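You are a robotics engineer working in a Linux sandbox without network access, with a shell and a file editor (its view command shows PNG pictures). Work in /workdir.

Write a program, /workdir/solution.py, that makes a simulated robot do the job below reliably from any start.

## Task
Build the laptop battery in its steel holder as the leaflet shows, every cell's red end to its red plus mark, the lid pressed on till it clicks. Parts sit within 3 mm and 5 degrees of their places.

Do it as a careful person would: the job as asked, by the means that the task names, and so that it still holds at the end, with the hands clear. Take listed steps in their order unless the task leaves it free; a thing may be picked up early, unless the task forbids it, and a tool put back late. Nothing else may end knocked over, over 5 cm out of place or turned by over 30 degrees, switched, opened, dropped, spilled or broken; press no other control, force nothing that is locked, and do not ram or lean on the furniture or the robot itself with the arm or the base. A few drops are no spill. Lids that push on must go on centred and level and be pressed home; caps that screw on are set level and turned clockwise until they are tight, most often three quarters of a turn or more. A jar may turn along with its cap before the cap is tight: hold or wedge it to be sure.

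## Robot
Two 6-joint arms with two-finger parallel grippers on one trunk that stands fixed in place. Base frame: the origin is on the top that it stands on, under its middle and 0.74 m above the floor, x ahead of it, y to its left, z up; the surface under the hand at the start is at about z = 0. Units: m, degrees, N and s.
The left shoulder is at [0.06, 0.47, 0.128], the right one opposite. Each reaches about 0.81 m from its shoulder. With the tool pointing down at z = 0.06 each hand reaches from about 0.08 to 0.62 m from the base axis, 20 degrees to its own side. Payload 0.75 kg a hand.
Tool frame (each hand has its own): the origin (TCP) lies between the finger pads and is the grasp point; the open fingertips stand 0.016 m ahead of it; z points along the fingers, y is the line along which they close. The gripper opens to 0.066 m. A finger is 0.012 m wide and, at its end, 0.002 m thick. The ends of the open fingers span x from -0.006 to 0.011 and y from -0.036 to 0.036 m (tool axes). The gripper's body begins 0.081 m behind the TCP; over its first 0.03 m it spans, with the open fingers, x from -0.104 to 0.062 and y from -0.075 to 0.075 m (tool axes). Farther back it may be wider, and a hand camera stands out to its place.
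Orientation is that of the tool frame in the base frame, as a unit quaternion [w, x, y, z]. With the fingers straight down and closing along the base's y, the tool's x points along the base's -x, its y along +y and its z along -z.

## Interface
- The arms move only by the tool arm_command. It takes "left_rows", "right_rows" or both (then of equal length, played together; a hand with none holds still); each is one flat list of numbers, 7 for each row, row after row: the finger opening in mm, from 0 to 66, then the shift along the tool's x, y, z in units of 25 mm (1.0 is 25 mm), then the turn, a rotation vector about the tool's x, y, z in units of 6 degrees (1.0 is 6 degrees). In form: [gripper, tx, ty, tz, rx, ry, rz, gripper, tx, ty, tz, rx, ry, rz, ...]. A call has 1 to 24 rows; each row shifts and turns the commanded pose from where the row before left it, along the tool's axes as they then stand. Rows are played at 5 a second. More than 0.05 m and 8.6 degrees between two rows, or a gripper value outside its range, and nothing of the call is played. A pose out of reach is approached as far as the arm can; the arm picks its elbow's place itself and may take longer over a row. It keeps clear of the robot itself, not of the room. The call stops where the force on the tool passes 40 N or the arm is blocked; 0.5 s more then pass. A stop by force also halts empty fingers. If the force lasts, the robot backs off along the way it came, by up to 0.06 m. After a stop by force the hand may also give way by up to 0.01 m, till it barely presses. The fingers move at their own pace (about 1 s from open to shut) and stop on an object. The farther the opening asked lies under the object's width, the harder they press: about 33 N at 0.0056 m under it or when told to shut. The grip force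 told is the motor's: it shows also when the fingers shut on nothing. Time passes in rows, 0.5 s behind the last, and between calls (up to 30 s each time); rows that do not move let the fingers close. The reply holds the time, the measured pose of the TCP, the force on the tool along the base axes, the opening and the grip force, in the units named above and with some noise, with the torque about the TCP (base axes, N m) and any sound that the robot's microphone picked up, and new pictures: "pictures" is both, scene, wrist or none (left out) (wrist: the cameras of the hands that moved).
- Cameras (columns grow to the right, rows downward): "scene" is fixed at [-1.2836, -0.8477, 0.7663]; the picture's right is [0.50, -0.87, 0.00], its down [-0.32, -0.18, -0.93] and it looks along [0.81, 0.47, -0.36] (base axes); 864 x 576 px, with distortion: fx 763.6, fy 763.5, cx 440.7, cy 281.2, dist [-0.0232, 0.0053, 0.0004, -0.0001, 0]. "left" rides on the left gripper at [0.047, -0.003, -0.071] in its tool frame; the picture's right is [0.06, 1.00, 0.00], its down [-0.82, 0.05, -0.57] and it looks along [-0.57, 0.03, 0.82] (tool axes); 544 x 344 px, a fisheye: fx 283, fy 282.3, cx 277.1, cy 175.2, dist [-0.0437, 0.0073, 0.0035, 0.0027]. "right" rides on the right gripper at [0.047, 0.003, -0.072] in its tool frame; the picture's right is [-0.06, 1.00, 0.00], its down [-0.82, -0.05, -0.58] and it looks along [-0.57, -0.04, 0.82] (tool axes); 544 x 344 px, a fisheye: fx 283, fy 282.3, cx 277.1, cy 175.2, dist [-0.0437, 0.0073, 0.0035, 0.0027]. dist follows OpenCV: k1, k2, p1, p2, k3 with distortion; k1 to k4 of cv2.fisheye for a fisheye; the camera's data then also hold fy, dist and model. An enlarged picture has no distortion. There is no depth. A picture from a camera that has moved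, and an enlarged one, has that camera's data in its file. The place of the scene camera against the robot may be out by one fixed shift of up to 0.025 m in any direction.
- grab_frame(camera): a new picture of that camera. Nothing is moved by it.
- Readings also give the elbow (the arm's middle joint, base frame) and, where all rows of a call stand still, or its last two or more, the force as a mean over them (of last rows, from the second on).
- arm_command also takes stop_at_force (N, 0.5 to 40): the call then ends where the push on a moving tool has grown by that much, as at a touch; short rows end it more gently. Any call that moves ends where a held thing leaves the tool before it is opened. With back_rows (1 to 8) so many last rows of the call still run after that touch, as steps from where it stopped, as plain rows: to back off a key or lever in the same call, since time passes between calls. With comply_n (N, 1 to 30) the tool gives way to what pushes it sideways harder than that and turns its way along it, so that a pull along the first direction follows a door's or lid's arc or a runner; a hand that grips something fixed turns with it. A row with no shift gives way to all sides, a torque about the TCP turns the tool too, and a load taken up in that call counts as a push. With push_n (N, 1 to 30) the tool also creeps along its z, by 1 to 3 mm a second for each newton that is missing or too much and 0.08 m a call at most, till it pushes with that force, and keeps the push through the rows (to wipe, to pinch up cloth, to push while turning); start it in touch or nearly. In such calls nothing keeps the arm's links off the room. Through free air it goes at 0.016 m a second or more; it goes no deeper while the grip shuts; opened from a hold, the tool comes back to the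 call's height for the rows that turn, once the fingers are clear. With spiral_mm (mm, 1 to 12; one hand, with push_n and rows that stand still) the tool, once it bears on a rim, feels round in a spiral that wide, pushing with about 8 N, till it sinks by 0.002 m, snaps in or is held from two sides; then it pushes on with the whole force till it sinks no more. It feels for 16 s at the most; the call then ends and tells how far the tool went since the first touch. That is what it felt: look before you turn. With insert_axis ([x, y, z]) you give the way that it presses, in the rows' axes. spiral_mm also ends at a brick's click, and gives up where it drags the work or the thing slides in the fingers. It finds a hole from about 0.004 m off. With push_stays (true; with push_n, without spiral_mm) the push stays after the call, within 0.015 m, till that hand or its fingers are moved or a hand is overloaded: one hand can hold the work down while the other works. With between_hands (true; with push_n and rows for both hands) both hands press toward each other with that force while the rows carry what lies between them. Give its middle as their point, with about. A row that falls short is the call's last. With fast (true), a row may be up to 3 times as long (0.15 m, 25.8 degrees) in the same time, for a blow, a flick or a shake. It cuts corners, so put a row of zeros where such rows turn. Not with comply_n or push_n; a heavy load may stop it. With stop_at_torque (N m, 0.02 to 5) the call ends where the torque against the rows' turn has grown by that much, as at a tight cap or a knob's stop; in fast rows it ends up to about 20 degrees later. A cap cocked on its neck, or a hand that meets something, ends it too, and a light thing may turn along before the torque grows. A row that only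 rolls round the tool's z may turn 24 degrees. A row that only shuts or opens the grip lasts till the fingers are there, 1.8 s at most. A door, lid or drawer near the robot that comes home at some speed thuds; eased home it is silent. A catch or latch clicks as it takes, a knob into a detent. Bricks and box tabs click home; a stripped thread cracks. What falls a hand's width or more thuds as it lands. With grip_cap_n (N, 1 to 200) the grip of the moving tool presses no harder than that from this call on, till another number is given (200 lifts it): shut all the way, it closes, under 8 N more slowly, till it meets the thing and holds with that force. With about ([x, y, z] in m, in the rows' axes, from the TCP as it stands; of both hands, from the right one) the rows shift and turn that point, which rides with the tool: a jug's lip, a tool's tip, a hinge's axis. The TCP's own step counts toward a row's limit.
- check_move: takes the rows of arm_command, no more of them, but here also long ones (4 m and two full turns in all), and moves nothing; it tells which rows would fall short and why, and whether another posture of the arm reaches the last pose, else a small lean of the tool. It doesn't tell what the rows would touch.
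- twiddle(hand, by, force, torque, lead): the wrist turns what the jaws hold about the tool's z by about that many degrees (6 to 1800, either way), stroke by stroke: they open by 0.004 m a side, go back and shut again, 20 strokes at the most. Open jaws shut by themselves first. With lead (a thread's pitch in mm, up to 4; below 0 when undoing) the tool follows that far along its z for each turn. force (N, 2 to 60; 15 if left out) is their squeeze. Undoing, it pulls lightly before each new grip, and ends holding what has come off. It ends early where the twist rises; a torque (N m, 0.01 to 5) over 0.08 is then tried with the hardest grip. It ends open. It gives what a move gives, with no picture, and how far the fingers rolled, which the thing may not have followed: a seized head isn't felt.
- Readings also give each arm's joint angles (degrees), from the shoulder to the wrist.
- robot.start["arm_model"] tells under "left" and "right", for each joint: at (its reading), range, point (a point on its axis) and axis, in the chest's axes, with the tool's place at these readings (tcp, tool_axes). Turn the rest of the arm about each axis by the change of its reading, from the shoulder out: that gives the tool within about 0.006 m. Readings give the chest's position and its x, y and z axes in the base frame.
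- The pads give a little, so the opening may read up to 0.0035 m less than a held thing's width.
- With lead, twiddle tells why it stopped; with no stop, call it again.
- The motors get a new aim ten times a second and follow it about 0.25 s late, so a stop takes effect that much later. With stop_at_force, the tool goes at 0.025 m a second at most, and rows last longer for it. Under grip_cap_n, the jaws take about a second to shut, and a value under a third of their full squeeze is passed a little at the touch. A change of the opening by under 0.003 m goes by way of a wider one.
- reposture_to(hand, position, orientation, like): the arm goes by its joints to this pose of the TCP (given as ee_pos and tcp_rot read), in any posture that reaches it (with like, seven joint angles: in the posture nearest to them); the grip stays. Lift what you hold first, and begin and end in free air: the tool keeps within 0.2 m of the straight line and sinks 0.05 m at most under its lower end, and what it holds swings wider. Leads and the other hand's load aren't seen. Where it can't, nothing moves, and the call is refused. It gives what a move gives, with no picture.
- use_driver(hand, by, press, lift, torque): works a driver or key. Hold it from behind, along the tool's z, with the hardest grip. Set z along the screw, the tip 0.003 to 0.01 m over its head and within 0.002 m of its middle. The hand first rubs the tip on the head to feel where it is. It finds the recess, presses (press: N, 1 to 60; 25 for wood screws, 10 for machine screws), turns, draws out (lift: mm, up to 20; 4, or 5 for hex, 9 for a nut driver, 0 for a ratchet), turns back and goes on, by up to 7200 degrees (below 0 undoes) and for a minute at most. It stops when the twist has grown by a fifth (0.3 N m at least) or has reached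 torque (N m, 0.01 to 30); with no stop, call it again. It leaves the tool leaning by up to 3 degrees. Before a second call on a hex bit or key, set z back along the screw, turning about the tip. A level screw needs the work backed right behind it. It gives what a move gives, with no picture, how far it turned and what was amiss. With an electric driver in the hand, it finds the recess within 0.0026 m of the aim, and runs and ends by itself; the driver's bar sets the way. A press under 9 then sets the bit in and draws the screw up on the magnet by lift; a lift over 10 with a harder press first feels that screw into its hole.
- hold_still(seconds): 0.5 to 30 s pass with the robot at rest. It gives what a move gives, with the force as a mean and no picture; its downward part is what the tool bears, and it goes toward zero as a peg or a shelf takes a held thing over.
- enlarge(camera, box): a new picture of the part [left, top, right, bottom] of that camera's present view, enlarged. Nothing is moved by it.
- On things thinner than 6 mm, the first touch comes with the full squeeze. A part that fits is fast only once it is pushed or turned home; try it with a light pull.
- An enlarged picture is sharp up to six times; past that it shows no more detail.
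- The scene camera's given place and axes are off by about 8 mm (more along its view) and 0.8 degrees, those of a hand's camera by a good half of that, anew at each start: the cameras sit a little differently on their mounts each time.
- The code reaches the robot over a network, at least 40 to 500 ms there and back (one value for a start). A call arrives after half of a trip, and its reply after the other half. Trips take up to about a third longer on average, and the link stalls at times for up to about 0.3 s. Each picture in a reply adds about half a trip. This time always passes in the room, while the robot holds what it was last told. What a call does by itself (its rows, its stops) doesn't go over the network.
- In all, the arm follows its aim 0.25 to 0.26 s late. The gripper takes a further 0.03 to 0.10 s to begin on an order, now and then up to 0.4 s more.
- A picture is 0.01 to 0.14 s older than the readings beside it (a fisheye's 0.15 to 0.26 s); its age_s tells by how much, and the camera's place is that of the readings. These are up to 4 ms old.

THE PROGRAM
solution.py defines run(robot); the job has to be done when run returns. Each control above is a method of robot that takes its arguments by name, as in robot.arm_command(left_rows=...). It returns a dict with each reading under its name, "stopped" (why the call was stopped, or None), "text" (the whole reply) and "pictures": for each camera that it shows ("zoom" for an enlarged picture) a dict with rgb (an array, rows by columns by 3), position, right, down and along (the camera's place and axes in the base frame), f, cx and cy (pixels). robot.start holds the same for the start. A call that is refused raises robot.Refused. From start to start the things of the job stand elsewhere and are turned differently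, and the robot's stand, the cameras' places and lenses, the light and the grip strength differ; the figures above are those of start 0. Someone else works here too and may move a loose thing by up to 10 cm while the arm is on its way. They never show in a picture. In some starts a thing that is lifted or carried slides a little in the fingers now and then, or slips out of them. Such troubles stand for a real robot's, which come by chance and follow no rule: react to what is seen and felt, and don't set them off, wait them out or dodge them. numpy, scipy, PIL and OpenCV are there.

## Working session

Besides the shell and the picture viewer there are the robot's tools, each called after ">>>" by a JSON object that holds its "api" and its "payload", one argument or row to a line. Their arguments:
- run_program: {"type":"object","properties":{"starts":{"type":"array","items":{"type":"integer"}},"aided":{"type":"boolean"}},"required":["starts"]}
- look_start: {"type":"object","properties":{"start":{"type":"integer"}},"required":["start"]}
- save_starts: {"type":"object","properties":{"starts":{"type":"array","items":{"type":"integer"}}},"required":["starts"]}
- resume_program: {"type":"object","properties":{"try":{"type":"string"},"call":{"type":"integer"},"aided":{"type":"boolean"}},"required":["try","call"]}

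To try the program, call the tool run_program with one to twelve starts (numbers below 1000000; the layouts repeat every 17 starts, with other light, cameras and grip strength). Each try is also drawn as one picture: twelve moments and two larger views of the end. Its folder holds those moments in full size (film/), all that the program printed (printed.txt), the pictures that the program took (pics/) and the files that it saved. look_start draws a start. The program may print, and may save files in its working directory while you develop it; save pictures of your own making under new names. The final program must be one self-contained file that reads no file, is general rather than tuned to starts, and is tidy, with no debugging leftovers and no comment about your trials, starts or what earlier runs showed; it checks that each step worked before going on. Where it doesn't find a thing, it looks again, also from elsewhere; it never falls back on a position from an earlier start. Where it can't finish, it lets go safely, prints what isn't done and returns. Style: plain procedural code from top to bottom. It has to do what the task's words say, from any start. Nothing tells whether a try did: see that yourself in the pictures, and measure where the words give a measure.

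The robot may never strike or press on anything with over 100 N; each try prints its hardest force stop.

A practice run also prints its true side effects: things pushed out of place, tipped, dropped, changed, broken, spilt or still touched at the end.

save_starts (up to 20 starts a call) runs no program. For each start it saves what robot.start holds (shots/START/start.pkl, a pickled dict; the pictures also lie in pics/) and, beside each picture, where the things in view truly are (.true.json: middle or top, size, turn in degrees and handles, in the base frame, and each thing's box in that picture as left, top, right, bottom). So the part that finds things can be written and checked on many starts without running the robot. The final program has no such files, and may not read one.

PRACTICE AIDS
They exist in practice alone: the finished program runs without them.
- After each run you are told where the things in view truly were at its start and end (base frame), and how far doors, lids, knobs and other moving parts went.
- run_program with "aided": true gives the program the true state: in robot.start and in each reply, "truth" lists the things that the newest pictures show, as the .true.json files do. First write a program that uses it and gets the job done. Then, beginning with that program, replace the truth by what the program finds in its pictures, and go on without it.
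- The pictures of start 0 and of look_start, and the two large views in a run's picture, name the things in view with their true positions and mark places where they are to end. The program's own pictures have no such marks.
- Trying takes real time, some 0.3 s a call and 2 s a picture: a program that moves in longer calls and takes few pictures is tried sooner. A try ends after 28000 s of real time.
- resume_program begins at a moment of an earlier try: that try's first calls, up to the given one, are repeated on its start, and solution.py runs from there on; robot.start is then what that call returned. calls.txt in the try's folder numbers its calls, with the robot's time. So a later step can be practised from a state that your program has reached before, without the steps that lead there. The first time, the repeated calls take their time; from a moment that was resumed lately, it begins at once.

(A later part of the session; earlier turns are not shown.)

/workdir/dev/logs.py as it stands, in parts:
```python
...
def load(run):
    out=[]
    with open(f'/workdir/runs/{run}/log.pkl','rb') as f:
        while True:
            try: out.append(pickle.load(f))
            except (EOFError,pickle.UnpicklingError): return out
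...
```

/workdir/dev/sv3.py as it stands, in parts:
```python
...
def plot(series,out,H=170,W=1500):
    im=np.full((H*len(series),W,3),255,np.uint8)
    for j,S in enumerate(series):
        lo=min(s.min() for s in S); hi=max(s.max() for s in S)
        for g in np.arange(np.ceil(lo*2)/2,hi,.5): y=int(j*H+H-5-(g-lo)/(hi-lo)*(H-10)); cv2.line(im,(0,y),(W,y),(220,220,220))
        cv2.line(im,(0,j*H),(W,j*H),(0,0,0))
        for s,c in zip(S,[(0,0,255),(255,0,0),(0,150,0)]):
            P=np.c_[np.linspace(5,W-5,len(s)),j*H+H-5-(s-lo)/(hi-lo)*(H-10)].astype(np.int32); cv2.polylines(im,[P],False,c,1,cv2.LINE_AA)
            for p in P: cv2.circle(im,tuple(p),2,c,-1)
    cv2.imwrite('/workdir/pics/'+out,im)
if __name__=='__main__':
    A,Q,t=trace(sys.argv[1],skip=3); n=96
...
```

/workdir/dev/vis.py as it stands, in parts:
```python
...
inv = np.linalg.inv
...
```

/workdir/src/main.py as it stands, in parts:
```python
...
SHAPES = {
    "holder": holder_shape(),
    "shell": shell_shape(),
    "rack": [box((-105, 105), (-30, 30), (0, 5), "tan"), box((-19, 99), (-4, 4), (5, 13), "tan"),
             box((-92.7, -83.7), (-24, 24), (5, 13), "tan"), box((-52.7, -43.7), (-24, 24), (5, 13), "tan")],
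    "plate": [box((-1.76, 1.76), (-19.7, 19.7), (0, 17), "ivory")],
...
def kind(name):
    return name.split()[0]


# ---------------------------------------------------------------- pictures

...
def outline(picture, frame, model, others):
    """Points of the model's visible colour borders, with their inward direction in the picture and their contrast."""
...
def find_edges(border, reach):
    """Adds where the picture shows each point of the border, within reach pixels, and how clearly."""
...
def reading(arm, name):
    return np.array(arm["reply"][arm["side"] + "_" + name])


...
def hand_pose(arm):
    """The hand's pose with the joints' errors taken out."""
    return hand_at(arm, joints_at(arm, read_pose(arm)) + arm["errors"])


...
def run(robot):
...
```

View /workdir/runs/014_start0/film.png

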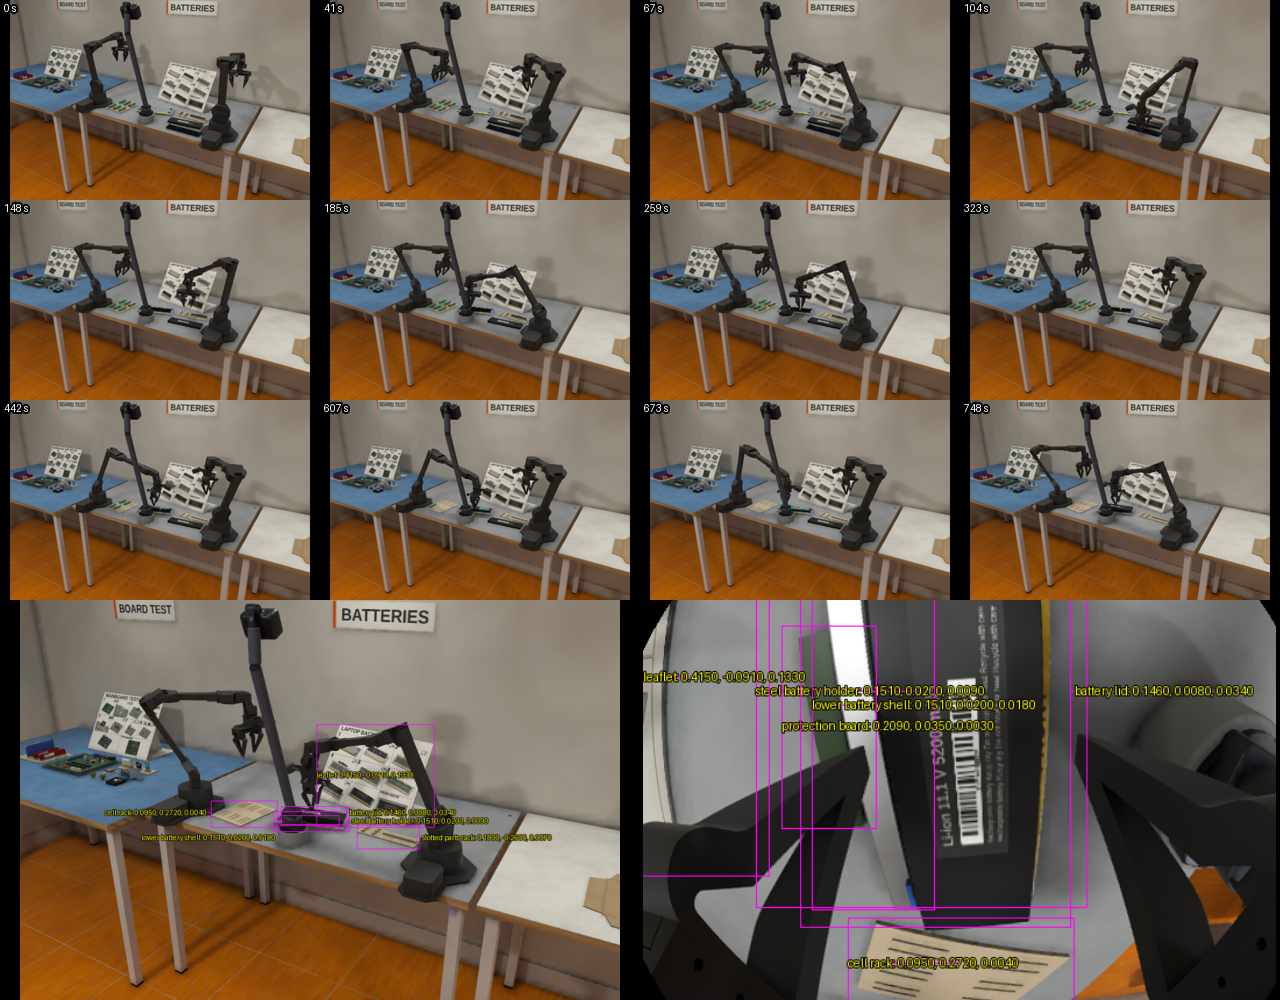

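```bash
cd /workdir/src && cat > v.py <<'E'
import os; os.environ['OMP_NUM_THREADS']=os.environ['OPENBLAS_NUM_THREADS']='1'
from main import *
import main, pickle, sys, glob
np.set_printoptions(precision=2,suppress=True,linewidth=200)
def rundir(run):
    a,b=run.split(':'); return f'/workdir/runs/{int(a):03d}_start{b}'
def load(run):
    out=[]
    with open(rundir(run)+'/log.pkl','rb') as f:
        while True:
            try: out.append(pickle.load(f))
            except (EOFError,pickle.UnpicklingError): return out
def calls(L): return [l for l in L if l[0] not in('measure','match','arm','glide','note')]
def fill(run,view):
    for p in view['pictures']: p['rgb']=cv2.imread(rundir(run)+'/pics/'+p['file'])[...,::-1].copy()
    return view
def sheet(ims,cols,out='m1.png',scale=1):
    w=max(i.shape[1] for i in ims); rows=[]
    for k in range(0,len(ims),cols):
        g=ims[k:k+cols]; W=np.zeros((max(i.shape[0] for i in g),w*cols,3),np.uint8)
        for j,i in enumerate(g): W[:i.shape[0],j*w:j*w+i.shape[1]]=i
        rows.append(W)
    W=np.vstack(rows)
    if scale!=1: W=cv2.resize(W,None,fx=scale,fy=scale,interpolation=cv2.INTER_AREA if scale<1 else cv2.INTER_CUBIC)
    cv2.imwrite('/workdir/pics/'+out,W[...,::-1])
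def bright(rgb,label):
    im=np.ascontiguousarray((255*(rgb/255)**.65).astype(np.uint8)); cv2.putText(im,label,(3,14),0,.5,(255,255,0),1,cv2.LINE_AA); return im
def overlay(im,p,view,things,names):
    lens=inv(view['camera']); others=view['others']+[(lens@things[n],SHAPES[kind(n)]) for n in things if n not in names]
    b=outline(p,lens,[(things[n],SHAPES[kind(n)]) for n in names],others)
    if len(b['points'])<2: return
    find_edges(b,4); ok=(b['clear']>.2)&(norm(b['edges']-b['pixels'],axis=1)<1.6)
    for q,o in zip(b['pixels'],ok): cv2.circle(im,tuple(np.round(q*16).astype(int)),12,(0,255,0) if o else (255,0,255),-1,cv2.LINE_AA,4)
def images(run,ns,L=None):
    L=L or load(run); ims=[]
    for n in ns:
        for f in sorted(glob.glob(rundir(run)+f'/pics/{n:03d}_*.png')):
            im=bright(cv2.imread(f)[...,::-1],f'{run} {n}'); done=set()
            for t,k,r in L[::-1]:
                if t=='measure':
                    for p in k['view']['pictures']:
                        if p['file']==os.path.basename(f) and not set(k['names'])<=done:
                            if not done: things=k['after']
                            fill(run,k['view']); overlay(im,p,k['view'],things,[m for m in k['names'] if m not in done and m in things]); done|=set(k['names'])
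            ims.append(im)
    return ims
if __name__=='__main__':
    ims=[]
    for a in sys.argv[1:]:
        if ':' in a: run=a; L=load(run)
        elif '-' in a: ims+=images(run,range(int(a.split('-')[0]),int(a.split('-')[1])+1),L)
        else: ims+=images(run,[int(a)],L)
    ims.sort(key=lambda i:i.shape[0]); sheet(ims,min(3,len(ims)))
E
cat > tr.py <<'E'
from v import *
L=load(sys.argv[1]); C=calls(L); arms={k['side']:k for t,k,r in L if t=='arm'}
for n in range(int(sys.argv[2]),int(sys.argv[3])+1):
    t,k,r=C[n]
    if t=='arm_command':
        s='left' if 'left_rows' in k else 'right'; a=arms[s]; a['reply']=r; H=hand_pose(a); rows=np.reshape(k[s+'_rows'],(-1,7))
        print(n,s[0],r['time_s'],len(rows),(rows[:,1:4].sum(0)*25).round(1),'->',H[:3,3].round(1),Rotation.from_matrix(H[:3,:3]).as_euler('ZYX',degrees=True).round(1),'F',reading(a,'contact_force'),'g',round(1000*r[s+'_opening'],1))
    if len(sys.argv)>4 and r.get('pictures'): print('    ',[((1000*np.array(x['centre'])).round().tolist(),x['yaw'],x['tilt']) for x in r.get('truth',[]) if sys.argv[4] in x['name']])
E
python3 v.py 14:0 48 64 66 14:2 60-68 14:9 44-66; python3 tr.py 14:0 49 90 shell; grep -h TEXT ../runs/014*/dev.txt | cut -c1-220
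```

```text
49 r 92.7 5 [0. 0. 0.] -> [ -10.3 -269.1   24.2] [89.   0.3  0.1] F [0.3 0.5 0.6] g 66.0
50 r 93.7 2 [ 0.5 -0.6  4.7] -> [ -10.1 -269.8   20.3] [89.   0.3  0.1] F [-0.2  1.   1.2] g 66.0
51 r 94.7 2 [ 0.1 -0.5  3.8] -> [  -9.9 -270.2   16.1] [88.9  0.1 -0.2] F [-0.3  1.2  0.7] g 66.0
52 r 95.7 2 [-0.1 -0.2  2.9] -> [ -10.  -269.9   13.9] [88.9  0.1 -0.2] F [-0.1  0.3  1.3] g 66.0
53 r 96.7 2 [ 0.1 -0.3  2.4] -> [ -10.4 -269.7   11.1] [88.9  0.1 -0.2] F [0.2 0.2 1.6] g 66.0
54 r 97.7 2 [ 0.2 -0.5  1.8] -> [ -10.  -270.5    9.9] [88.9  0.1 -0.2] F [-1.1 -0.1  1.4] g 66.0
55 r 98.7 2 [-0.2 -0.2  1.5] -> [ -10.  -270.6    7.8] [88.9  0.3 -0.3] F [-0.6  0.5  0.4] g 66.0
56 r 99.7 2 [-0.3 -0.2  1.5] -> [  -9.9 -270.2    5.7] [89.   0.1 -0.3] F [0.2 0.1 1.2] g 66.0
57 r 100.7 2 [-0.  -0.2  1.5] -> [  -8.4 -270.2    4.5] [89.3  0.2 -0.7] F [0.3 1.3 0.2] g 66.0
58 r 101.7 2 [-0.1  0.6  1.5] -> [  -8.6 -270.1    3. ] [89.3  0.2 -0.7] F [-1.  -0.1  0.3] g 66.0
59 r 102.7 2 [ 0. -0.  0.] -> [  -8.6 -270.2    2.9] [89.3  0.2 -0.7] F [0.1 0.1 1. ] g 66.0
60 r 104.5 5 [0. 0. 0.] -> [  -8.7 -270.1    2.5] [89.3  0.  -0.5] F [-0.1 -0.6  2.1] g 53.9
61 r 106.2 6 [  0.2   1.  -24.9] -> [  -6.2 -276.6   21.5] [89.3  1.4 -1.1] F [ 0.3 -0.3 -2.3] g 53.9
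62 r 111.6 24 [-296.7 -218.9  -32.8] -> [151.   23.3  58.8] [106.2  -0.5   1. ] F [ 0.2 -1.7  1.7] g 54.1
63 r 112.4 1 [0. 0. 0.] -> [151.   23.6  58.6] [106.3  -0.6   0.9] F [-0.5 -1.   1.4] g 54.1
64 r 113.4 2 [0. 0. 0.] -> [151.   23.7  58.5] [106.3  -0.6   0.9] F [-0.3 -0.9  0.9] g 54.1
     [([149.0, 17.0, 59.0], -75.0, 20)]
65 r 114.6 2 [ 4.8 -3.1 23.8] -> [152.7  23.8  37.3] [106.   -0.9  -0.3] F [-0.5  0.9  3.8] g 53.9
66 r 115.6 2 [0. 0. 0.] -> [152.6  23.8  37.1] [106.   -0.9  -0.3] F [-1.   1.1  2.6] g 53.9
     [([152.0, 17.0, 39.0], -74.0, 11)]
67 r 116.9 2 [ 1.2 -0.2  4.7] -> [151.9  24.2  33.7] [106.   -1.2  -0.4] F [-0.5  4.3  2.5] g 53.9
68 r 117.9 2 [ 1.5 -0.5  4. ] -> [151.2  24.6  30.8] [106.3  -1.2  -0.8] F [-0.8  4.9  3. ] g 53.9
69 r 118.9 2 [ 1.8 -0.7  3.3] -> [150.8  25.1  27.9] [106.3  -1.4  -0.9] F [-0.5  7.6  3.5] g 53.9
70 r 119.9 2 [ 2.1 -0.8  2.7] -> [150.9  25.6  26.2] [106.3  -1.7  -1.2] F [-1.3  8.9  3.6] g 53.9
71 r 121.0 2 [ 2.4 -0.7  2.3] -> [150.5  25.5  22.7] [106.6  -1.6  -1.9] F [-1.2 12.3  4. ] g 53.9
72 r 121.9 2 [ 2.4 -0.9  1.6] -> [150.3  25.8  19.7] [106.8  -1.8  -2.3] F [-1.1 16.8  3.2] g 53.9
73 r 122.9 2 [ 2.6 -0.9  1.5] -> [150.3  25.7  18.9] [106.7  -1.9  -3. ] F [-0.7 17.5  2.5] g 53.9
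74 r 123.9 2 [0.1 0.  1.5] -> [150.4  25.7  18.9] [106.6  -1.8  -3.1] F [-0.6 16.9  2.2] g 53.9
75 r 124.9 2 [0.1 0.  1.5] -> [150.4  25.7  18.8] [106.6  -1.8  -3.1] F [-1.  15.3  3.4] g 53.9
76 r 125.9 2 [0.1 0.  1.5] -> [150.9  26.1  18.4] [106.5  -1.9  -3.2] F [ 0.4 16.6  6.2] g 53.9
77 r 126.9 2 [0.1 0.  1.5] -> [151.2  26.1  18.1] [106.3  -1.9  -3.3] F [ 0.3 15.5  5.5] g 53.9
78 r 127.9 2 [0.1 0.  1.5] -> [151.2  26.1  18. ] [106.3  -2.   -3.3] F [-1.  15.1  6.1] g 53.9
79 r 128.8 2 [0.1 0.  1.5] -> [151.5  25.8  17.8] [106.3  -2.   -3.3] F [-0.1 12.7  7.8] g 53.9
80 r 129.8 2 [0.1 0.  1.5] -> [151.4  25.9  16.1] [106.2  -2.2  -3.4] F [-1.2 14.3  4.6] g 53.9
81 r 130.8 2 [0.1 0.  1.5] -> [151.5  25.9  15.6] [106.2  -2.2  -3.4] F [-0.3 12.6  6.5] g 53.9
82 r 131.8 2 [0.1 0.  1.5] -> [151.5  25.9  15.6] [106.2  -2.2  -3.4] F [-0.8 11.9 10. ] g 53.9
83 r 132.8 2 [0.1 0.  1.5] -> [151.5  26.   15.5] [106.4  -2.2  -3.4] F [-1.6 10.  12.2] g 53.9
84 r 133.8 2 [0.1 0.  1.5] -> [151.5  26.1  15.5] [106.4  -2.4  -3.4] F [-1.2  9.8 14.9] g 53.9
85 r 134.8 2 [0.1 0.  1.5] -> [151.5  26.1  15.5] [106.4  -2.3  -3.5] F [-1.8  9.5 16. ] g 53.9
86 r 135.8 2 [ -0.8  -0.3 -14. ] -> [151.5  25.8  15.8] [106.4  -2.2  -3.4] F [-1.  14.2 -1.7] g 53.9
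87 r 136.7 2 [0. 0. 0.] -> [151.5  25.7  15.9] [106.4  -2.2  -3.4] F [-0.6 15.  -1.3] g 53.9
     [([150.0, 19.0, 20.0], -74.0, 4)]
     [([150.0, 19.0, 20.0], -74.0, 4)]
89 r 138.7 5 [0. 0. 0.] -> [156.6  15.5  13.1] [105.5  -0.2  -2.7] F [-0.4  4.3  4.7] g 66.0
90 r 140.5 6 [ -0.6  -0.3 -25. ] -> [157.2   4.9  19.8] [105.5   2.7  -1.6] F [ 0.1  1.  -1.5] g 66.0
3 TEXT None left hand out of reach, approached as far as the arm can: row 14 (row 14: joint 5 at its end (1 is at the shoulder); short by 0.008 m and 1.0 degrees)
24 TEXT None right hand out of reach, approached as far as the arm can: row 14 (row 14: joint 5 at its end (1 is at the shoulder); short by 0.007 m and 1.0 degrees)
519 TEXT stopped in row 2 (left hand): the force on the tool passed its limit at 42 N (the readings are from after the stop); the commanded pose is now the measured one stops so far: 1, the hardest at 42 N | stopped in r
520 TEXT None stops so far: 1, the hardest at 42 N
521 TEXT None stops so far: 1, the hardest at 42 N
522 TEXT None stops so far: 1, the hardest at 42 N
523 TEXT None stops so far: 1, the hardest at 42 N
524 TEXT None stops so far: 1, the hardest at 42 N
525 TEXT None stops so far: 1, the hardest at 42 N
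526 TEXT None stops so far: 1, the hardest at 42 N
528 TEXT None stops so far: 1, the hardest at 42 N
529 TEXT None stops so far: 1, the hardest at 42 N
531 TEXT None stops so far: 1, the hardest at 42 N
532 TEXT None stops so far: 1, the hardest at 42 N
533 TEXT None stops so far: 1, the hardest at 42 N
534 TEXT None stops so far: 1, the hardest at 42 N
535 TEXT None stops so far: 1, the hardest at 42 N
536 TEXT None stops so far: 1, the hardest at 42 N
537 TEXT None stops so far: 1, the hardest at 42 N
538 TEXT None stops so far: 1, the hardest at 42 N
539 TEXT None stops so far: 1, the hardest at 42 N
540 TEXT None stops so far: 1, the hardest at 42 N
541 TEXT None stops so far: 1, the hardest at 42 N
542 TEXT None stops so far: 1, the hardest at 42 N
543 TEXT None stops so far: 1, the hardest at 42 N
544 TEXT None stops so far: 1, the hardest at 42 N
545 TEXT None stops so far: 1, the hardest at 42 N
546 TEXT None stops so far: 1, the hardest at 42 N
547 TEXT None stops so far: 1, the hardest at 42 N
549 TEXT None stops so far: 1, the hardest at 42 N
550 TEXT None stops so far: 1, the hardest at 42 N
551 TEXT None stops so far: 1, the hardest at 42 N
552 TEXT None stops so far: 1, the hardest at 42 N
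554 TEXT None stops so far: 1, the hardest at 42 N
555 TEXT None stops so far: 1, the hardest at 42 N
556 TEXT None stops so far: 1, the hardest at 42 N
557 TEXT None stops so far: 1, the hardest at 42 N
558 TEXT None stops so far: 1, the hardest at 42 N
559 TEXT None stops so far: 1, the hardest at 42 N
560 TEXT None stops so far: 1, the hardest at 42 N
561 TEXT None stops so far: 1, the hardest at 42 N
562 TEXT None stops so far: 1, the hardest at 42 N
563 TEXT None stops so far: 1, the hardest at 42 N
564 TEXT None stops so far: 1, the hardest at 42 N
565 TEXT None stops so far: 1, the hardest at 42 N
566 TEXT None stops so far: 1, the hardest at 42 N
567 TEXT None stops so far: 1, the hardest at 42 N
568 TEXT None stops so far: 1, the hardest at 42 N
569 TEXT None stops so far: 1, the hardest at 42 N
570 TEXT None stops so far: 1, the hardest at 42 N
571 TEXT None stops so far: 1, the hardest at 42 N
572 TEXT None stops so far: 1, the hardest at 42 N
573 TEXT None stops so far: 1, the hardest at 42 N
574 TEXT None stops so far: 1, the hardest at 42 N
575 TEXT None stops so far: 1, the hardest at 42 N
576 TEXT None stops so far: 1, the hardest at 42 N
577 TEXT None stops so far: 1, the hardest at 42 N
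578 TEXT None stops so far: 1, the hardest at 42 N
579 TEXT None stops so far: 1, the hardest at 42 N
580 TEXT None stops so far: 1, the hardest at 42 N
581 TEXT None stops so far: 1, the hardest at 42 N
582 TEXT None stops so far: 1, the hardest at 42 N
583 TEXT None stops so far: 1, the hardest at 42 N
584 TEXT None stops so far: 1, the hardest at 42 N
585 TEXT None stops so far: 1, the hardest at 42 N
586 TEXT None stops so far: 1, the hardest at 42 N
587 TEXT None stops so far: 1, the hardest at 42 N
589 TEXT None stops so far: 1, the hardest at 42 N
590 TEXT None stops so far: 1, the hardest at 42 N
591 TEXT None stops so far: 1, the hardest at 42 N
592 TEXT None stops so far: 1, the hardest at 42 N
4 TEXT None left hand out of reach, approached as far as the arm can: row 14 (row 14: joint 5 at its end (1 is at the shoulder); short by 0.007 m and 1.0 degrees)
25 TEXT None right hand out of reach, approached as far as the arm can: row 14 (row 14: joint 5 at its end (1 is at the shoulder); short by 0.008 m and 1.0 degrees)
487 TEXT stopped in row 2 (left hand): the force on the tool passed its limit at 43 N (the readings are from after the stop); the commanded pose is now the measured one stops so far: 1, the hardest at 43 N | stopped in r
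488 TEXT None stops so far: 1, the hardest at 43 N
489 TEXT None stops so far: 1, the hardest at 43 N
490 TEXT None stops so far: 1, the hardest at 43 N
491 TEXT None stops so far: 1, the hardest at 43 N
492 TEXT None stops so far: 1, the hardest at 43 N
493 TEXT None stops so far: 1, the hardest at 43 N
494 TEXT None stops so far: 1, the hardest at 43 N
496 TEXT None stops so far: 1, the hardest at 43 N
497 TEXT None stops so far: 1, the hardest at 43 N
499 TEXT None stops so far: 1, the hardest at 43 N
500 TEXT None stops so far: 1, the hardest at 43 N
501 TEXT None stops so far: 1, the hardest at 43 N
502 TEXT None stops so far: 1, the hardest at 43 N
503 TEXT None stops so far: 1, the hardest at 43 N
504 TEXT None stops so far: 1, the hardest at 43 N
505 TEXT None stops so far: 1, the hardest at 43 N
506 TEXT None stops so far: 1, the hardest at 43 N
507 TEXT None stops so far: 1, the hardest at 43 N
508 TEXT None stops so far: 1, the hardest at 43 N
509 TEXT None stops so far: 1, the hardest at 43 N
510 TEXT None stops so far: 1, the hardest at 43 N
511 TEXT None stops so far: 1, the hardest at 43 N
512 TEXT None stops so far: 1, the hardest at 43 N
513 TEXT None stops so far: 1, the hardest at 43 N
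514 TEXT None stops so far: 1, the hardest at 43 N
515 TEXT None stops so far: 1, the hardest at 43 N
517 TEXT None stops so far: 1, the hardest at 43 N
518 TEXT None stops so far: 1, the hardest at 43 N
519 TEXT None stops so far: 1, the hardest at 43 N
520 TEXT None stops so far: 1, the hardest at 43 N
522 TEXT None stops so far: 1, the hardest at 43 N
523 TEXT None stops so far: 1, the hardest at 43 N
524 TEXT None stops so far: 1, the hardest at 43 N
525 TEXT None stops so far: 1, the hardest at 43 N
526 TEXT None stops so far: 1, the hardest at 43 N
527 TEXT None stops so far: 1, the hardest at 43 N
528 TEXT None stops so far: 1, the hardest at 43 N
529 TEXT None stops so far: 1, the hardest at 43 N
530 TEXT None stops so far: 1, the hardest at 43 N
531 TEXT None stops so far: 1, the hardest at 43 N
532 TEXT None stops so far: 1, the hardest at 43 N
533 TEXT None stops so far: 1, the hardest at 43 N
534 TEXT None stops so far: 1, the hardest at 43 N
535 TEXT None stops so far: 1, the hardest at 43 N
536 TEXT None stops so far: 1, the hardest at 43 N
537 TEXT None stops so far: 1, the hardest at 43 N
538 TEXT None stops so far: 1, the hardest at 43 N
539 TEXT None stops so far: 1, the hardest at 43 N
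540 TEXT None stops so far: 1, the hardest at 43 N
541 TEXT None stops so far: 1, the hardest at 43 N
542 TEXT None stops so far: 1, the hardest at 43 N
543 TEXT None stops so far: 1, the hardest at 43 N
544 TEXT None stops so far: 1, the hardest at 43 N
545 TEXT None stops so far: 1, the hardest at 43 N
546 TEXT None stops so far: 1, the hardest at 43 N
547 TEXT None stops so far: 1, the hardest at 43 N
548 TEXT None stops so far: 1, the hardest at 43 N
549 TEXT None stops so far: 1, the hardest at 43 N
550 TEXT None stops so far: 1, the hardest at 43 N
551 TEXT None stops so far: 1, the hardest at 43 N
552 TEXT None stops so far: 1, the hardest at 43 N
553 TEXT None stops so far: 1, the hardest at 43 N
554 TEXT None stops so far: 1, the hardest at 43 N
555 TEXT None stops so far: 1, the hardest at 43 N
556 TEXT None stops so far: 1, the hardest at 43 N
558 TEXT None stops so far: 1, the hardest at 43 N
559 TEXT None stops so far: 1, the hardest at 43 N
560 TEXT None stops so far: 1, the hardest at 43 N
561 TEXT None stops so far: 1, the hardest at 43 N
3 TEXT None left hand out of reach, approached as far as the arm can: row 14 (row 14: joint 5 at its end (1 is at the shoulder); short by 0.008 m and 1.0 degrees)
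24 TEXT None right hand out of reach, approached as far as the arm can: row 14 (row 14: joint 5 at its end (1 is at the shoulder); short by 0.007 m and 1.0 degrees)
63 TEXT stopped in row 12 (left hand): the held thing left the tool; the commanded pose is now the measured one stopped in row 12 (left hand): the held thing left the tool; the commanded pose is now the measured one
110 TEXT stopped in row 2 (left hand): the force on the tool passed its limit at 45 N (the readings are from after the stop); the commanded pose is now the measured one stops so far: 1, the hardest at 45 N | stopped in r
111 TEXT None stops so far: 1, the hardest at 45 N
112 TEXT None stops so far: 1, the hardest at 45 N
113 TEXT None stops so far: 1, the hardest at 45 N
114 TEXT None stops so far: 1, the hardest at 45 N
115 TEXT None stops so far: 1, the hardest at 45 N
116 TEXT None stops so far: 1, the hardest at 45 N
118 TEXT None stops so far: 1, the hardest at 45 N
119 TEXT None stops so far: 1, the hardest at 45 N
121 TEXT None stops so far: 1, the hardest at 45 N
122 TEXT None stops so far: 1, the hardest at 45 N
123 TEXT None stops so far: 1, the hardest at 45 N
124 TEXT None stops so far: 1, the hardest at 45 N
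125 TEXT None stops so far: 1, the hardest at 45 N
126 TEXT None stops so far: 1, the hardest at 45 N
127 TEXT None stops so far: 1, the hardest at 45 N
128 TEXT None stops so far: 1, the hardest at 45 N
129 TEXT None stops so far: 1, the hardest at 45 N
130 TEXT None stops so far: 1, the hardest at 45 N
131 TEXT None stops so far: 1, the hardest at 45 N
132 TEXT None stops so far: 1, the hardest at 45 N
134 TEXT None stops so far: 1, the hardest at 45 N
135 TEXT None stops so far: 1, the hardest at 45 N
136 TEXT None stops so far: 1, the hardest at 45 N
137 TEXT None stops so far: 1, the hardest at 45 N
139 TEXT None stops so far: 1, the hardest at 45 N
140 TEXT None stops so far: 1, the hardest at 45 N
141 TEXT None stops so far: 1, the hardest at 45 N
142 TEXT None stops so far: 1, the hardest at 45 N
143 TEXT None stops so far: 1, the hardest at 45 N
145 TEXT None stops so far: 1, the hardest at 45 N
146 TEXT None stops so far: 1, the hardest at 45 N
147 TEXT None stops so far: 1, the hardest at 45 N
148 TEXT None stops so far: 1, the hardest at 45 N
149 TEXT None stops so far: 1, the hardest at 45 N
150 TEXT None stops so far: 1, the hardest at 45 N
151 TEXT None stops so far: 1, the hardest at 45 N
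152 TEXT None stops so far: 1, the hardest at 45 N
153 TEXT None stops so far: 1, the hardest at 45 N
154 TEXT None stops so far: 1, the hardest at 45 N
155 TEXT None stops so far: 1, the hardest at 45 N
156 TEXT stopped in row 2 (left hand): the force on the tool passed its limit at 41 N (the readings are from after the stop); the commanded pose is now the measured one stops so far: 2, the hardest at 45 N | stopped in r
157 TEXT None stops so far: 2, the hardest at 45 N
158 TEXT None stops so far: 2, the hardest at 45 N
159 TEXT None stops so far: 2, the hardest at 45 N
160 TEXT None stops so far: 2, the hardest at 45 N
161 TEXT None stops so far: 2, the hardest at 45 N
162 TEXT None stops so far: 2, the hardest at 45 N
163 TEXT None stops so far: 2, the hardest at 45 N
165 TEXT None stops so far: 2, the hardest at 45 N
166 TEXT None stops so far: 2, the hardest at 45 N
168 TEXT None stops so far: 2, the hardest at 45 N
169 TEXT None stops so far: 2, the hardest at 45 N
170 TEXT None stops so far: 2, the hardest at 45 N
171 TEXT None stops so far: 2, the hardest at 45 N
172 TEXT None stops so far: 2, the hardest at 45 N
173 TEXT None stops so far: 2, the hardest at 45 N
174 TEXT None stops so far: 2, the hardest at 45 N
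175 TEXT None stops so far: 2, the hardest at 45 N
176 TEXT None stops so far: 2, the hardest at 45 N
177 TEXT None stops so far: 2, the hardest at 45 N
178 TEXT None stops so far: 2, the hardest at 45 N
179 TEXT None stops so far: 2, the hardest at 45 N
180 TEXT None stops so far: 2, the hardest at 45 N
181 TEXT None stops so far: 2, the hardest at 45 N
183 TEXT None stops so far: 2, the hardest at 45 N
184 TEXT None stops so far: 2, the hardest at 45 N
185 TEXT None stops so far: 2, the hardest at 45 N
186 TEXT None stops so far: 2, the hardest at 45 N
188 TEXT None left hand out of reach, approached as far as the arm can: row 23 (row 23: joint 6 at its end (1 is at the shoulder); short by 0.002 m and 4.0 degrees) | stops so far: 2, the hardest at 45 N
189 TEXT None left hand out of reach, approached as far as the arm can: row 1 (row 1: joint 6 at its end (1 is at the shoulder); short by 0.001 m and 7.0 degrees) | stops so far: 2, the hardest at 45 N
190 TEXT None stops so far: 2, the hardest at 45 N
191 TEXT None stops so far: 2, the hardest at 45 N
192 TEXT None stops so far: 2, the hardest at 45 N
194 TEXT None stops so far: 2, the hardest at 45 N
195 TEXT None stops so far: 2, the hardest at 45 N
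196 TEXT None stops so far: 2, the hardest at 45 N
197 TEXT None stops so far: 2, the hardest at 45 N
198 TEXT None stops so far: 2, the hardest at 45 N
199 TEXT None stops so far: 2, the hardest at 45 N
200 TEXT None stops so far: 2, the hardest at 45 N
201 TEXT None stops so far: 2, the hardest at 45 N
202 TEXT None stops so far: 2, the hardest at 45 N
203 TEXT None stops so far: 2, the hardest at 45 N
204 TEXT None stops so far: 2, the hardest at 45 N
205 TEXT None stops so far: 2, the hardest at 45 N
206 TEXT None stops so far: 2, the hardest at 45 N
207 TEXT None stops so far: 2, the hardest at 45 N
208 TEXT None stops so far: 2, the hardest at 45 N
209 TEXT None stops so far: 2, the hardest at 45 N
210 TEXT None left hand out of reach, approached as far as the arm can: row 6 (row 6: joint 6 at its end (1 is at the shoulder); short by 0.013 m and 0.0 degrees) | stops so far: 2, the hardest at 45 N
211 TEXT None stops so far: 2, the hardest at 45 N
212 TEXT None stops so far: 2, the hardest at 45 N
214 TEXT None left hand out of reach, approached as far as the arm can: row 12 (row 12: the arm would meet the robot's body; short by 0.019 m and 5.0 degrees) | stops so far: 2, the hardest at 45 N
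215 TEXT None stops so far: 2, the hardest at 45 N
217 TEXT None left hand out of reach, approached as far as the arm can: row 1 (row 1: the arm would meet the robot's body; short by 0.021 m and 6.0 degrees) | stops so far: 2, the hardest at 45 N
218 TEXT None left hand out of reach, approached as far as the arm can: row 1 (row 1: the arm would meet the robot's body; short by 0.022 m and 6.0 degrees) | stops so far: 2, the hardest at 45 N
219 TEXT None stops so far: 2, the hardest at 45 N
220 TEXT None stops so far: 2, the hardest at 45 N
222 TEXT None stops so far: 2, the hardest at 45 N
223 TEXT None left hand out of reach, approached as far as the arm can: row 1 (row 1: the arm would meet the robot's body; short by 0.004 m and 0.0 degrees) | stops so far: 2, the hardest at 45 N
224 TEXT None left hand out of reach, approached as far as the arm can: row 1 (row 1: the arm would meet the robot's body; short by 0.02 m and 0.0 degrees) | stops so far: 2, the hardest at 45 N
225 TEXT None stops so far: 2, the hardest at 45 N
227 TEXT None left hand out of reach, approached as far as the arm can: row 1 (row 1: the arm would meet the robot's body; short by 0.006 m and 0.0 degrees) | stops so far: 2, the hardest at 45 N
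229 TEXT None stops so far: 2, the hardest at 45 N
230 TEXT None stops so far: 2, the hardest at 45 N
231 TEXT None stops so far: 2, the hardest at 45 N
232 TEXT None stops so far: 2, the hardest at 45 N
233 TEXT None stops so far: 2, the hardest at 45 N
235 TEXT None stops so far: 2, the hardest at 45 N
236 TEXT None stops so far: 2, the hardest at 45 N
237 TEXT None stops so far: 2, the hardest at 45 N
238 TEXT None stops so far: 2, the hardest at 45 N
239 TEXT None stops so far: 2, the hardest at 45 N
240 TEXT None stops so far: 2, the hardest at 45 N
241 TEXT None stops so far: 2, the hardest at 45 N
242 TEXT None stops so far: 2, the hardest at 45 N
243 TEXT None stops so far: 2, the hardest at 45 N
244 TEXT None stops so far: 2, the hardest at 45 N
245 TEXT None stops so far: 2, the hardest at 45 N
246 TEXT None stops so far: 2, the hardest at 45 N
247 TEXT None stops so far: 2, the hardest at 45 N
248 TEXT None stops so far: 2, the hardest at 45 N
249 TEXT None stops so far: 2, the hardest at 45 N
250 TEXT None stops so far: 2, the hardest at 45 N
251 TEXT None stops so far: 2, the hardest at 45 N
253 TEXT None stops so far: 2, the hardest at 45 N
254 TEXT None stops so far: 2, the hardest at 45 N
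256 TEXT None stops so far: 2, the hardest at 45 N
257 TEXT None stops so far: 2, the hardest at 45 N
258 TEXT None stops so far: 2, the hardest at 45 N
259 TEXT None stops so far: 2, the hardest at 45 N
260 TEXT None stops so far: 2, the hardest at 45 N
261 TEXT None stops so far: 2, the hardest at 45 N
262 TEXT None stops so far: 2, the hardest at 45 N
263 TEXT None stops so far: 2, the hardest at 45 N
264 TEXT None stops so far: 2, the hardest at 45 N
265 TEXT None stops so far: 2, the hardest at 45 N
266 TEXT None stops so far: 2, the hardest at 45 N
267 TEXT None stops so far: 2, the hardest at 45 N
268 TEXT None stops so far: 2, the hardest at 45 N
269 TEXT None stops so far: 2, the hardest at 45 N
270 TEXT None stops so far: 2, the hardest at 45 N
271 TEXT None stops so far: 2, the hardest at 45 N
272 TEXT None stops so far: 2, the hardest at 45 N
274 TEXT None stops so far: 2, the hardest at 45 N
275 TEXT None stops so far: 2, the hardest at 45 N
276 TEXT None stops so far: 2, the hardest at 45 N
277 TEXT None stops so far: 2, the hardest at 45 N
280 TEXT None stops so far: 2, the hardest at 45 N
281 TEXT None stops so far: 2, the hardest at 45 N
282 TEXT None stops so far: 2, the hardest at 45 N
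283 TEXT None stops so far: 2, the hardest at 45 N
285 TEXT None stops so far: 2, the hardest at 45 N
286 TEXT None stops so far: 2, the hardest at 45 N
287 TEXT None stops so far: 2, the hardest at 45 N
288 TEXT None stops so far: 2, the hardest at 45 N
289 TEXT None stops so far: 2, the hardest at 45 N
290 TEXT None stops so far: 2, the hardest at 45 N
291 TEXT None stops so far: 2, the hardest at 45 N
292 TEXT None stops so far: 2, the hardest at 45 N
293 TEXT None stops so far: 2, the hardest at 45 N
294 TEXT None stops so far: 2, the hardest at 45 N
295 TEXT None stops so far: 2, the hardest at 45 N
296 TEXT None stops so far: 2, the hardest at 45 N
297 TEXT None stops so far: 2, the hardest at 45 N
298 TEXT None stops so far: 2, the hardest at 45 N
299 TEXT None stops so far: 2, the hardest at 45 N
300 TEXT None stops so far: 2, the hardest at 45 N
302 TEXT None stops so far: 2, the hardest at 45 N
303 TEXT None stops so far: 2, the hardest at 45 N
305 TEXT None stops so far: 2, the hardest at 45 N
306 TEXT None stops so far: 2, the hardest at 45 N
307 TEXT None stops so far: 2, the hardest at 45 N
308 TEXT None stops so far: 2, the hardest at 45 N
309 TEXT None stops so far: 2, the hardest at 45 N
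310 TEXT None stops so far: 2, the hardest at 45 N
311 TEXT None stops so far: 2, the hardest at 45 N
312 TEXT None stops so far: 2, the hardest at 45 N
313 TEXT None stops so far: 2, the hardest at 45 N
314 TEXT None stops so far: 2, the hardest at 45 N
315 TEXT None stops so far: 2, the hardest at 45 N
316 TEXT None stops so far: 2, the hardest at 45 N
317 TEXT None stops so far: 2, the hardest at 45 N
318 TEXT None stops so far: 2, the hardest at 45 N
319 TEXT None stops so far: 2, the hardest at 45 N
321 TEXT None stops so far: 2, the hardest at 45 N
322 TEXT None stops so far: 2, the hardest at 45 N
323 TEXT None stops so far: 2, the hardest at 45 N
324 TEXT None stops so far: 2, the hardest at 45 N
327 TEXT None stops so far: 2, the hardest at 45 N
328 TEXT None stops so far: 2, the hardest at 45 N
329 TEXT None stops so far: 2, the hardest at 45 N
330 TEXT None stops so far: 2, the hardest at 45 N
332 TEXT None stops so far: 2, the hardest at 45 N
333 TEXT None stops so far: 2, the hardest at 45 N
334 TEXT None stops so far: 2, the hardest at 45 N
335 TEXT None stops so far: 2, the hardest at 45 N
336 TEXT None stops so far: 2, the hardest at 45 N
337 TEXT None stops so far: 2, the hardest at 45 N
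338 TEXT None stops so far: 2, the hardest at 45 N
339 TEXT None stops so far: 2, the hardest at 45 N
340 TEXT None stops so far: 2, the hardest at 45 N
341 TEXT None stops so far: 2, the hardest at 45 N
342 TEXT None stops so far: 2, the hardest at 45 N
343 TEXT None stops so far: 2, the hardest at 45 N
344 TEXT None stops so far: 2, the hardest at 45 N
345 TEXT None stops so far: 2, the hardest at 45 N
346 TEXT None stops so far: 2, the hardest at 45 N
347 TEXT None stops so far: 2, the hardest at 45 N
349 TEXT None stops so far: 2, the hardest at 45 N
350 TEXT None stops so far: 2, the hardest at 45 N
352 TEXT None stops so far: 2, the hardest at 45 N
353 TEXT None stops so far: 2, the hardest at 45 N
354 TEXT None stops so far: 2, the hardest at 45 N
355 TEXT None stops so far: 2, the hardest at 45 N
356 TEXT None stops so far: 2, the hardest at 45 N
357 TEXT None stops so far: 2, the hardest at 45 N
358 TEXT None stops so far: 2, the hardest at 45 N
359 TEXT None stops so far: 2, the hardest at 45 N
360 TEXT None stops so far: 2, the hardest at 45 N
361 TEXT None stops so far: 2, the hardest at 45 N
362 TEXT None stops so far: 2, the hardest at 45 N
363 TEXT None stops so far: 2, the hardest at 45 N
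364 TEXT None stops so far: 2, the hardest at 45 N
366 TEXT None stops so far: 2, the hardest at 45 N
367 TEXT None stops so far: 2, the hardest at 45 N
368 TEXT None stops so far: 2, the hardest at 45 N
369 TEXT None stops so far: 2, the hardest at 45 N
372 TEXT None stops so far: 2, the hardest at 45 N
373 TEXT None stops so far: 2, the hardest at 45 N
374 TEXT None stops so far: 2, the hardest at 45 N
375 TEXT None stops so far: 2, the hardest at 45 N
376 TEXT None stops so far: 2, the hardest at 45 N
378 TEXT None stops so far: 2, the hardest at 45 N
379 TEXT None stops so far: 2, the hardest at 45 N
380 TEXT None stops so far: 2, the hardest at 45 N
381 TEXT None stops so far: 2, the hardest at 45 N
382 TEXT None stops so far: 2, the hardest at 45 N
383 TEXT None stops so far: 2, the hardest at 45 N
384 TEXT None stops so far: 2, the hardest at 45 N
385 TEXT None stops so far: 2, the hardest at 45 N
386 TEXT None stops so far: 2, the hardest at 45 N
387 TEXT None stops so far: 2, the hardest at 45 N
388 TEXT None stops so far: 2, the hardest at 45 N
389 TEXT None stops so far: 2, the hardest at 45 N
390 TEXT None stops so far: 2, the hardest at 45 N
391 TEXT None stops so far: 2, the hardest at 45 N
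392 TEXT None stops so far: 2, the hardest at 45 N
393 TEXT None stops so far: 2, the hardest at 45 N
395 TEXT None stops so far: 2, the hardest at 45 N
396 TEXT None stops so far: 2, the hardest at 45 N
398 TEXT None stops so far: 2, the hardest at 45 N
399 TEXT None stops so far: 2, the hardest at 45 N
400 TEXT None stops so far: 2, the hardest at 45 N
401 TEXT None stops so far: 2, the hardest at 45 N
402 TEXT None stops so far: 2, the hardest at 45 N
403 TEXT None stops so far: 2, the hardest at 45 N
404 TEXT None stops so far: 2, the hardest at 45 N
405 TEXT None stops so far: 2, the hardest at 45 N
406 TEXT None stops so far: 2, the hardest at 45 N
407 TEXT None stops so far: 2, the hardest at 45 N
408 TEXT None stops so far: 2, the hardest at 45 N
409 TEXT None stops so far: 2, the hardest at 45 N
410 TEXT None stops so far: 2, the hardest at 45 N
411 TEXT None stops so far: 2, the hardest at 45 N
412 TEXT None stops so far: 2, the hardest at 45 N
414 TEXT None stops so far: 2, the hardest at 45 N
415 TEXT None stops so far: 2, the hardest at 45 N
416 TEXT None stops so far: 2, the hardest at 45 N
417 TEXT None stops so far: 2, the hardest at 45 N
```

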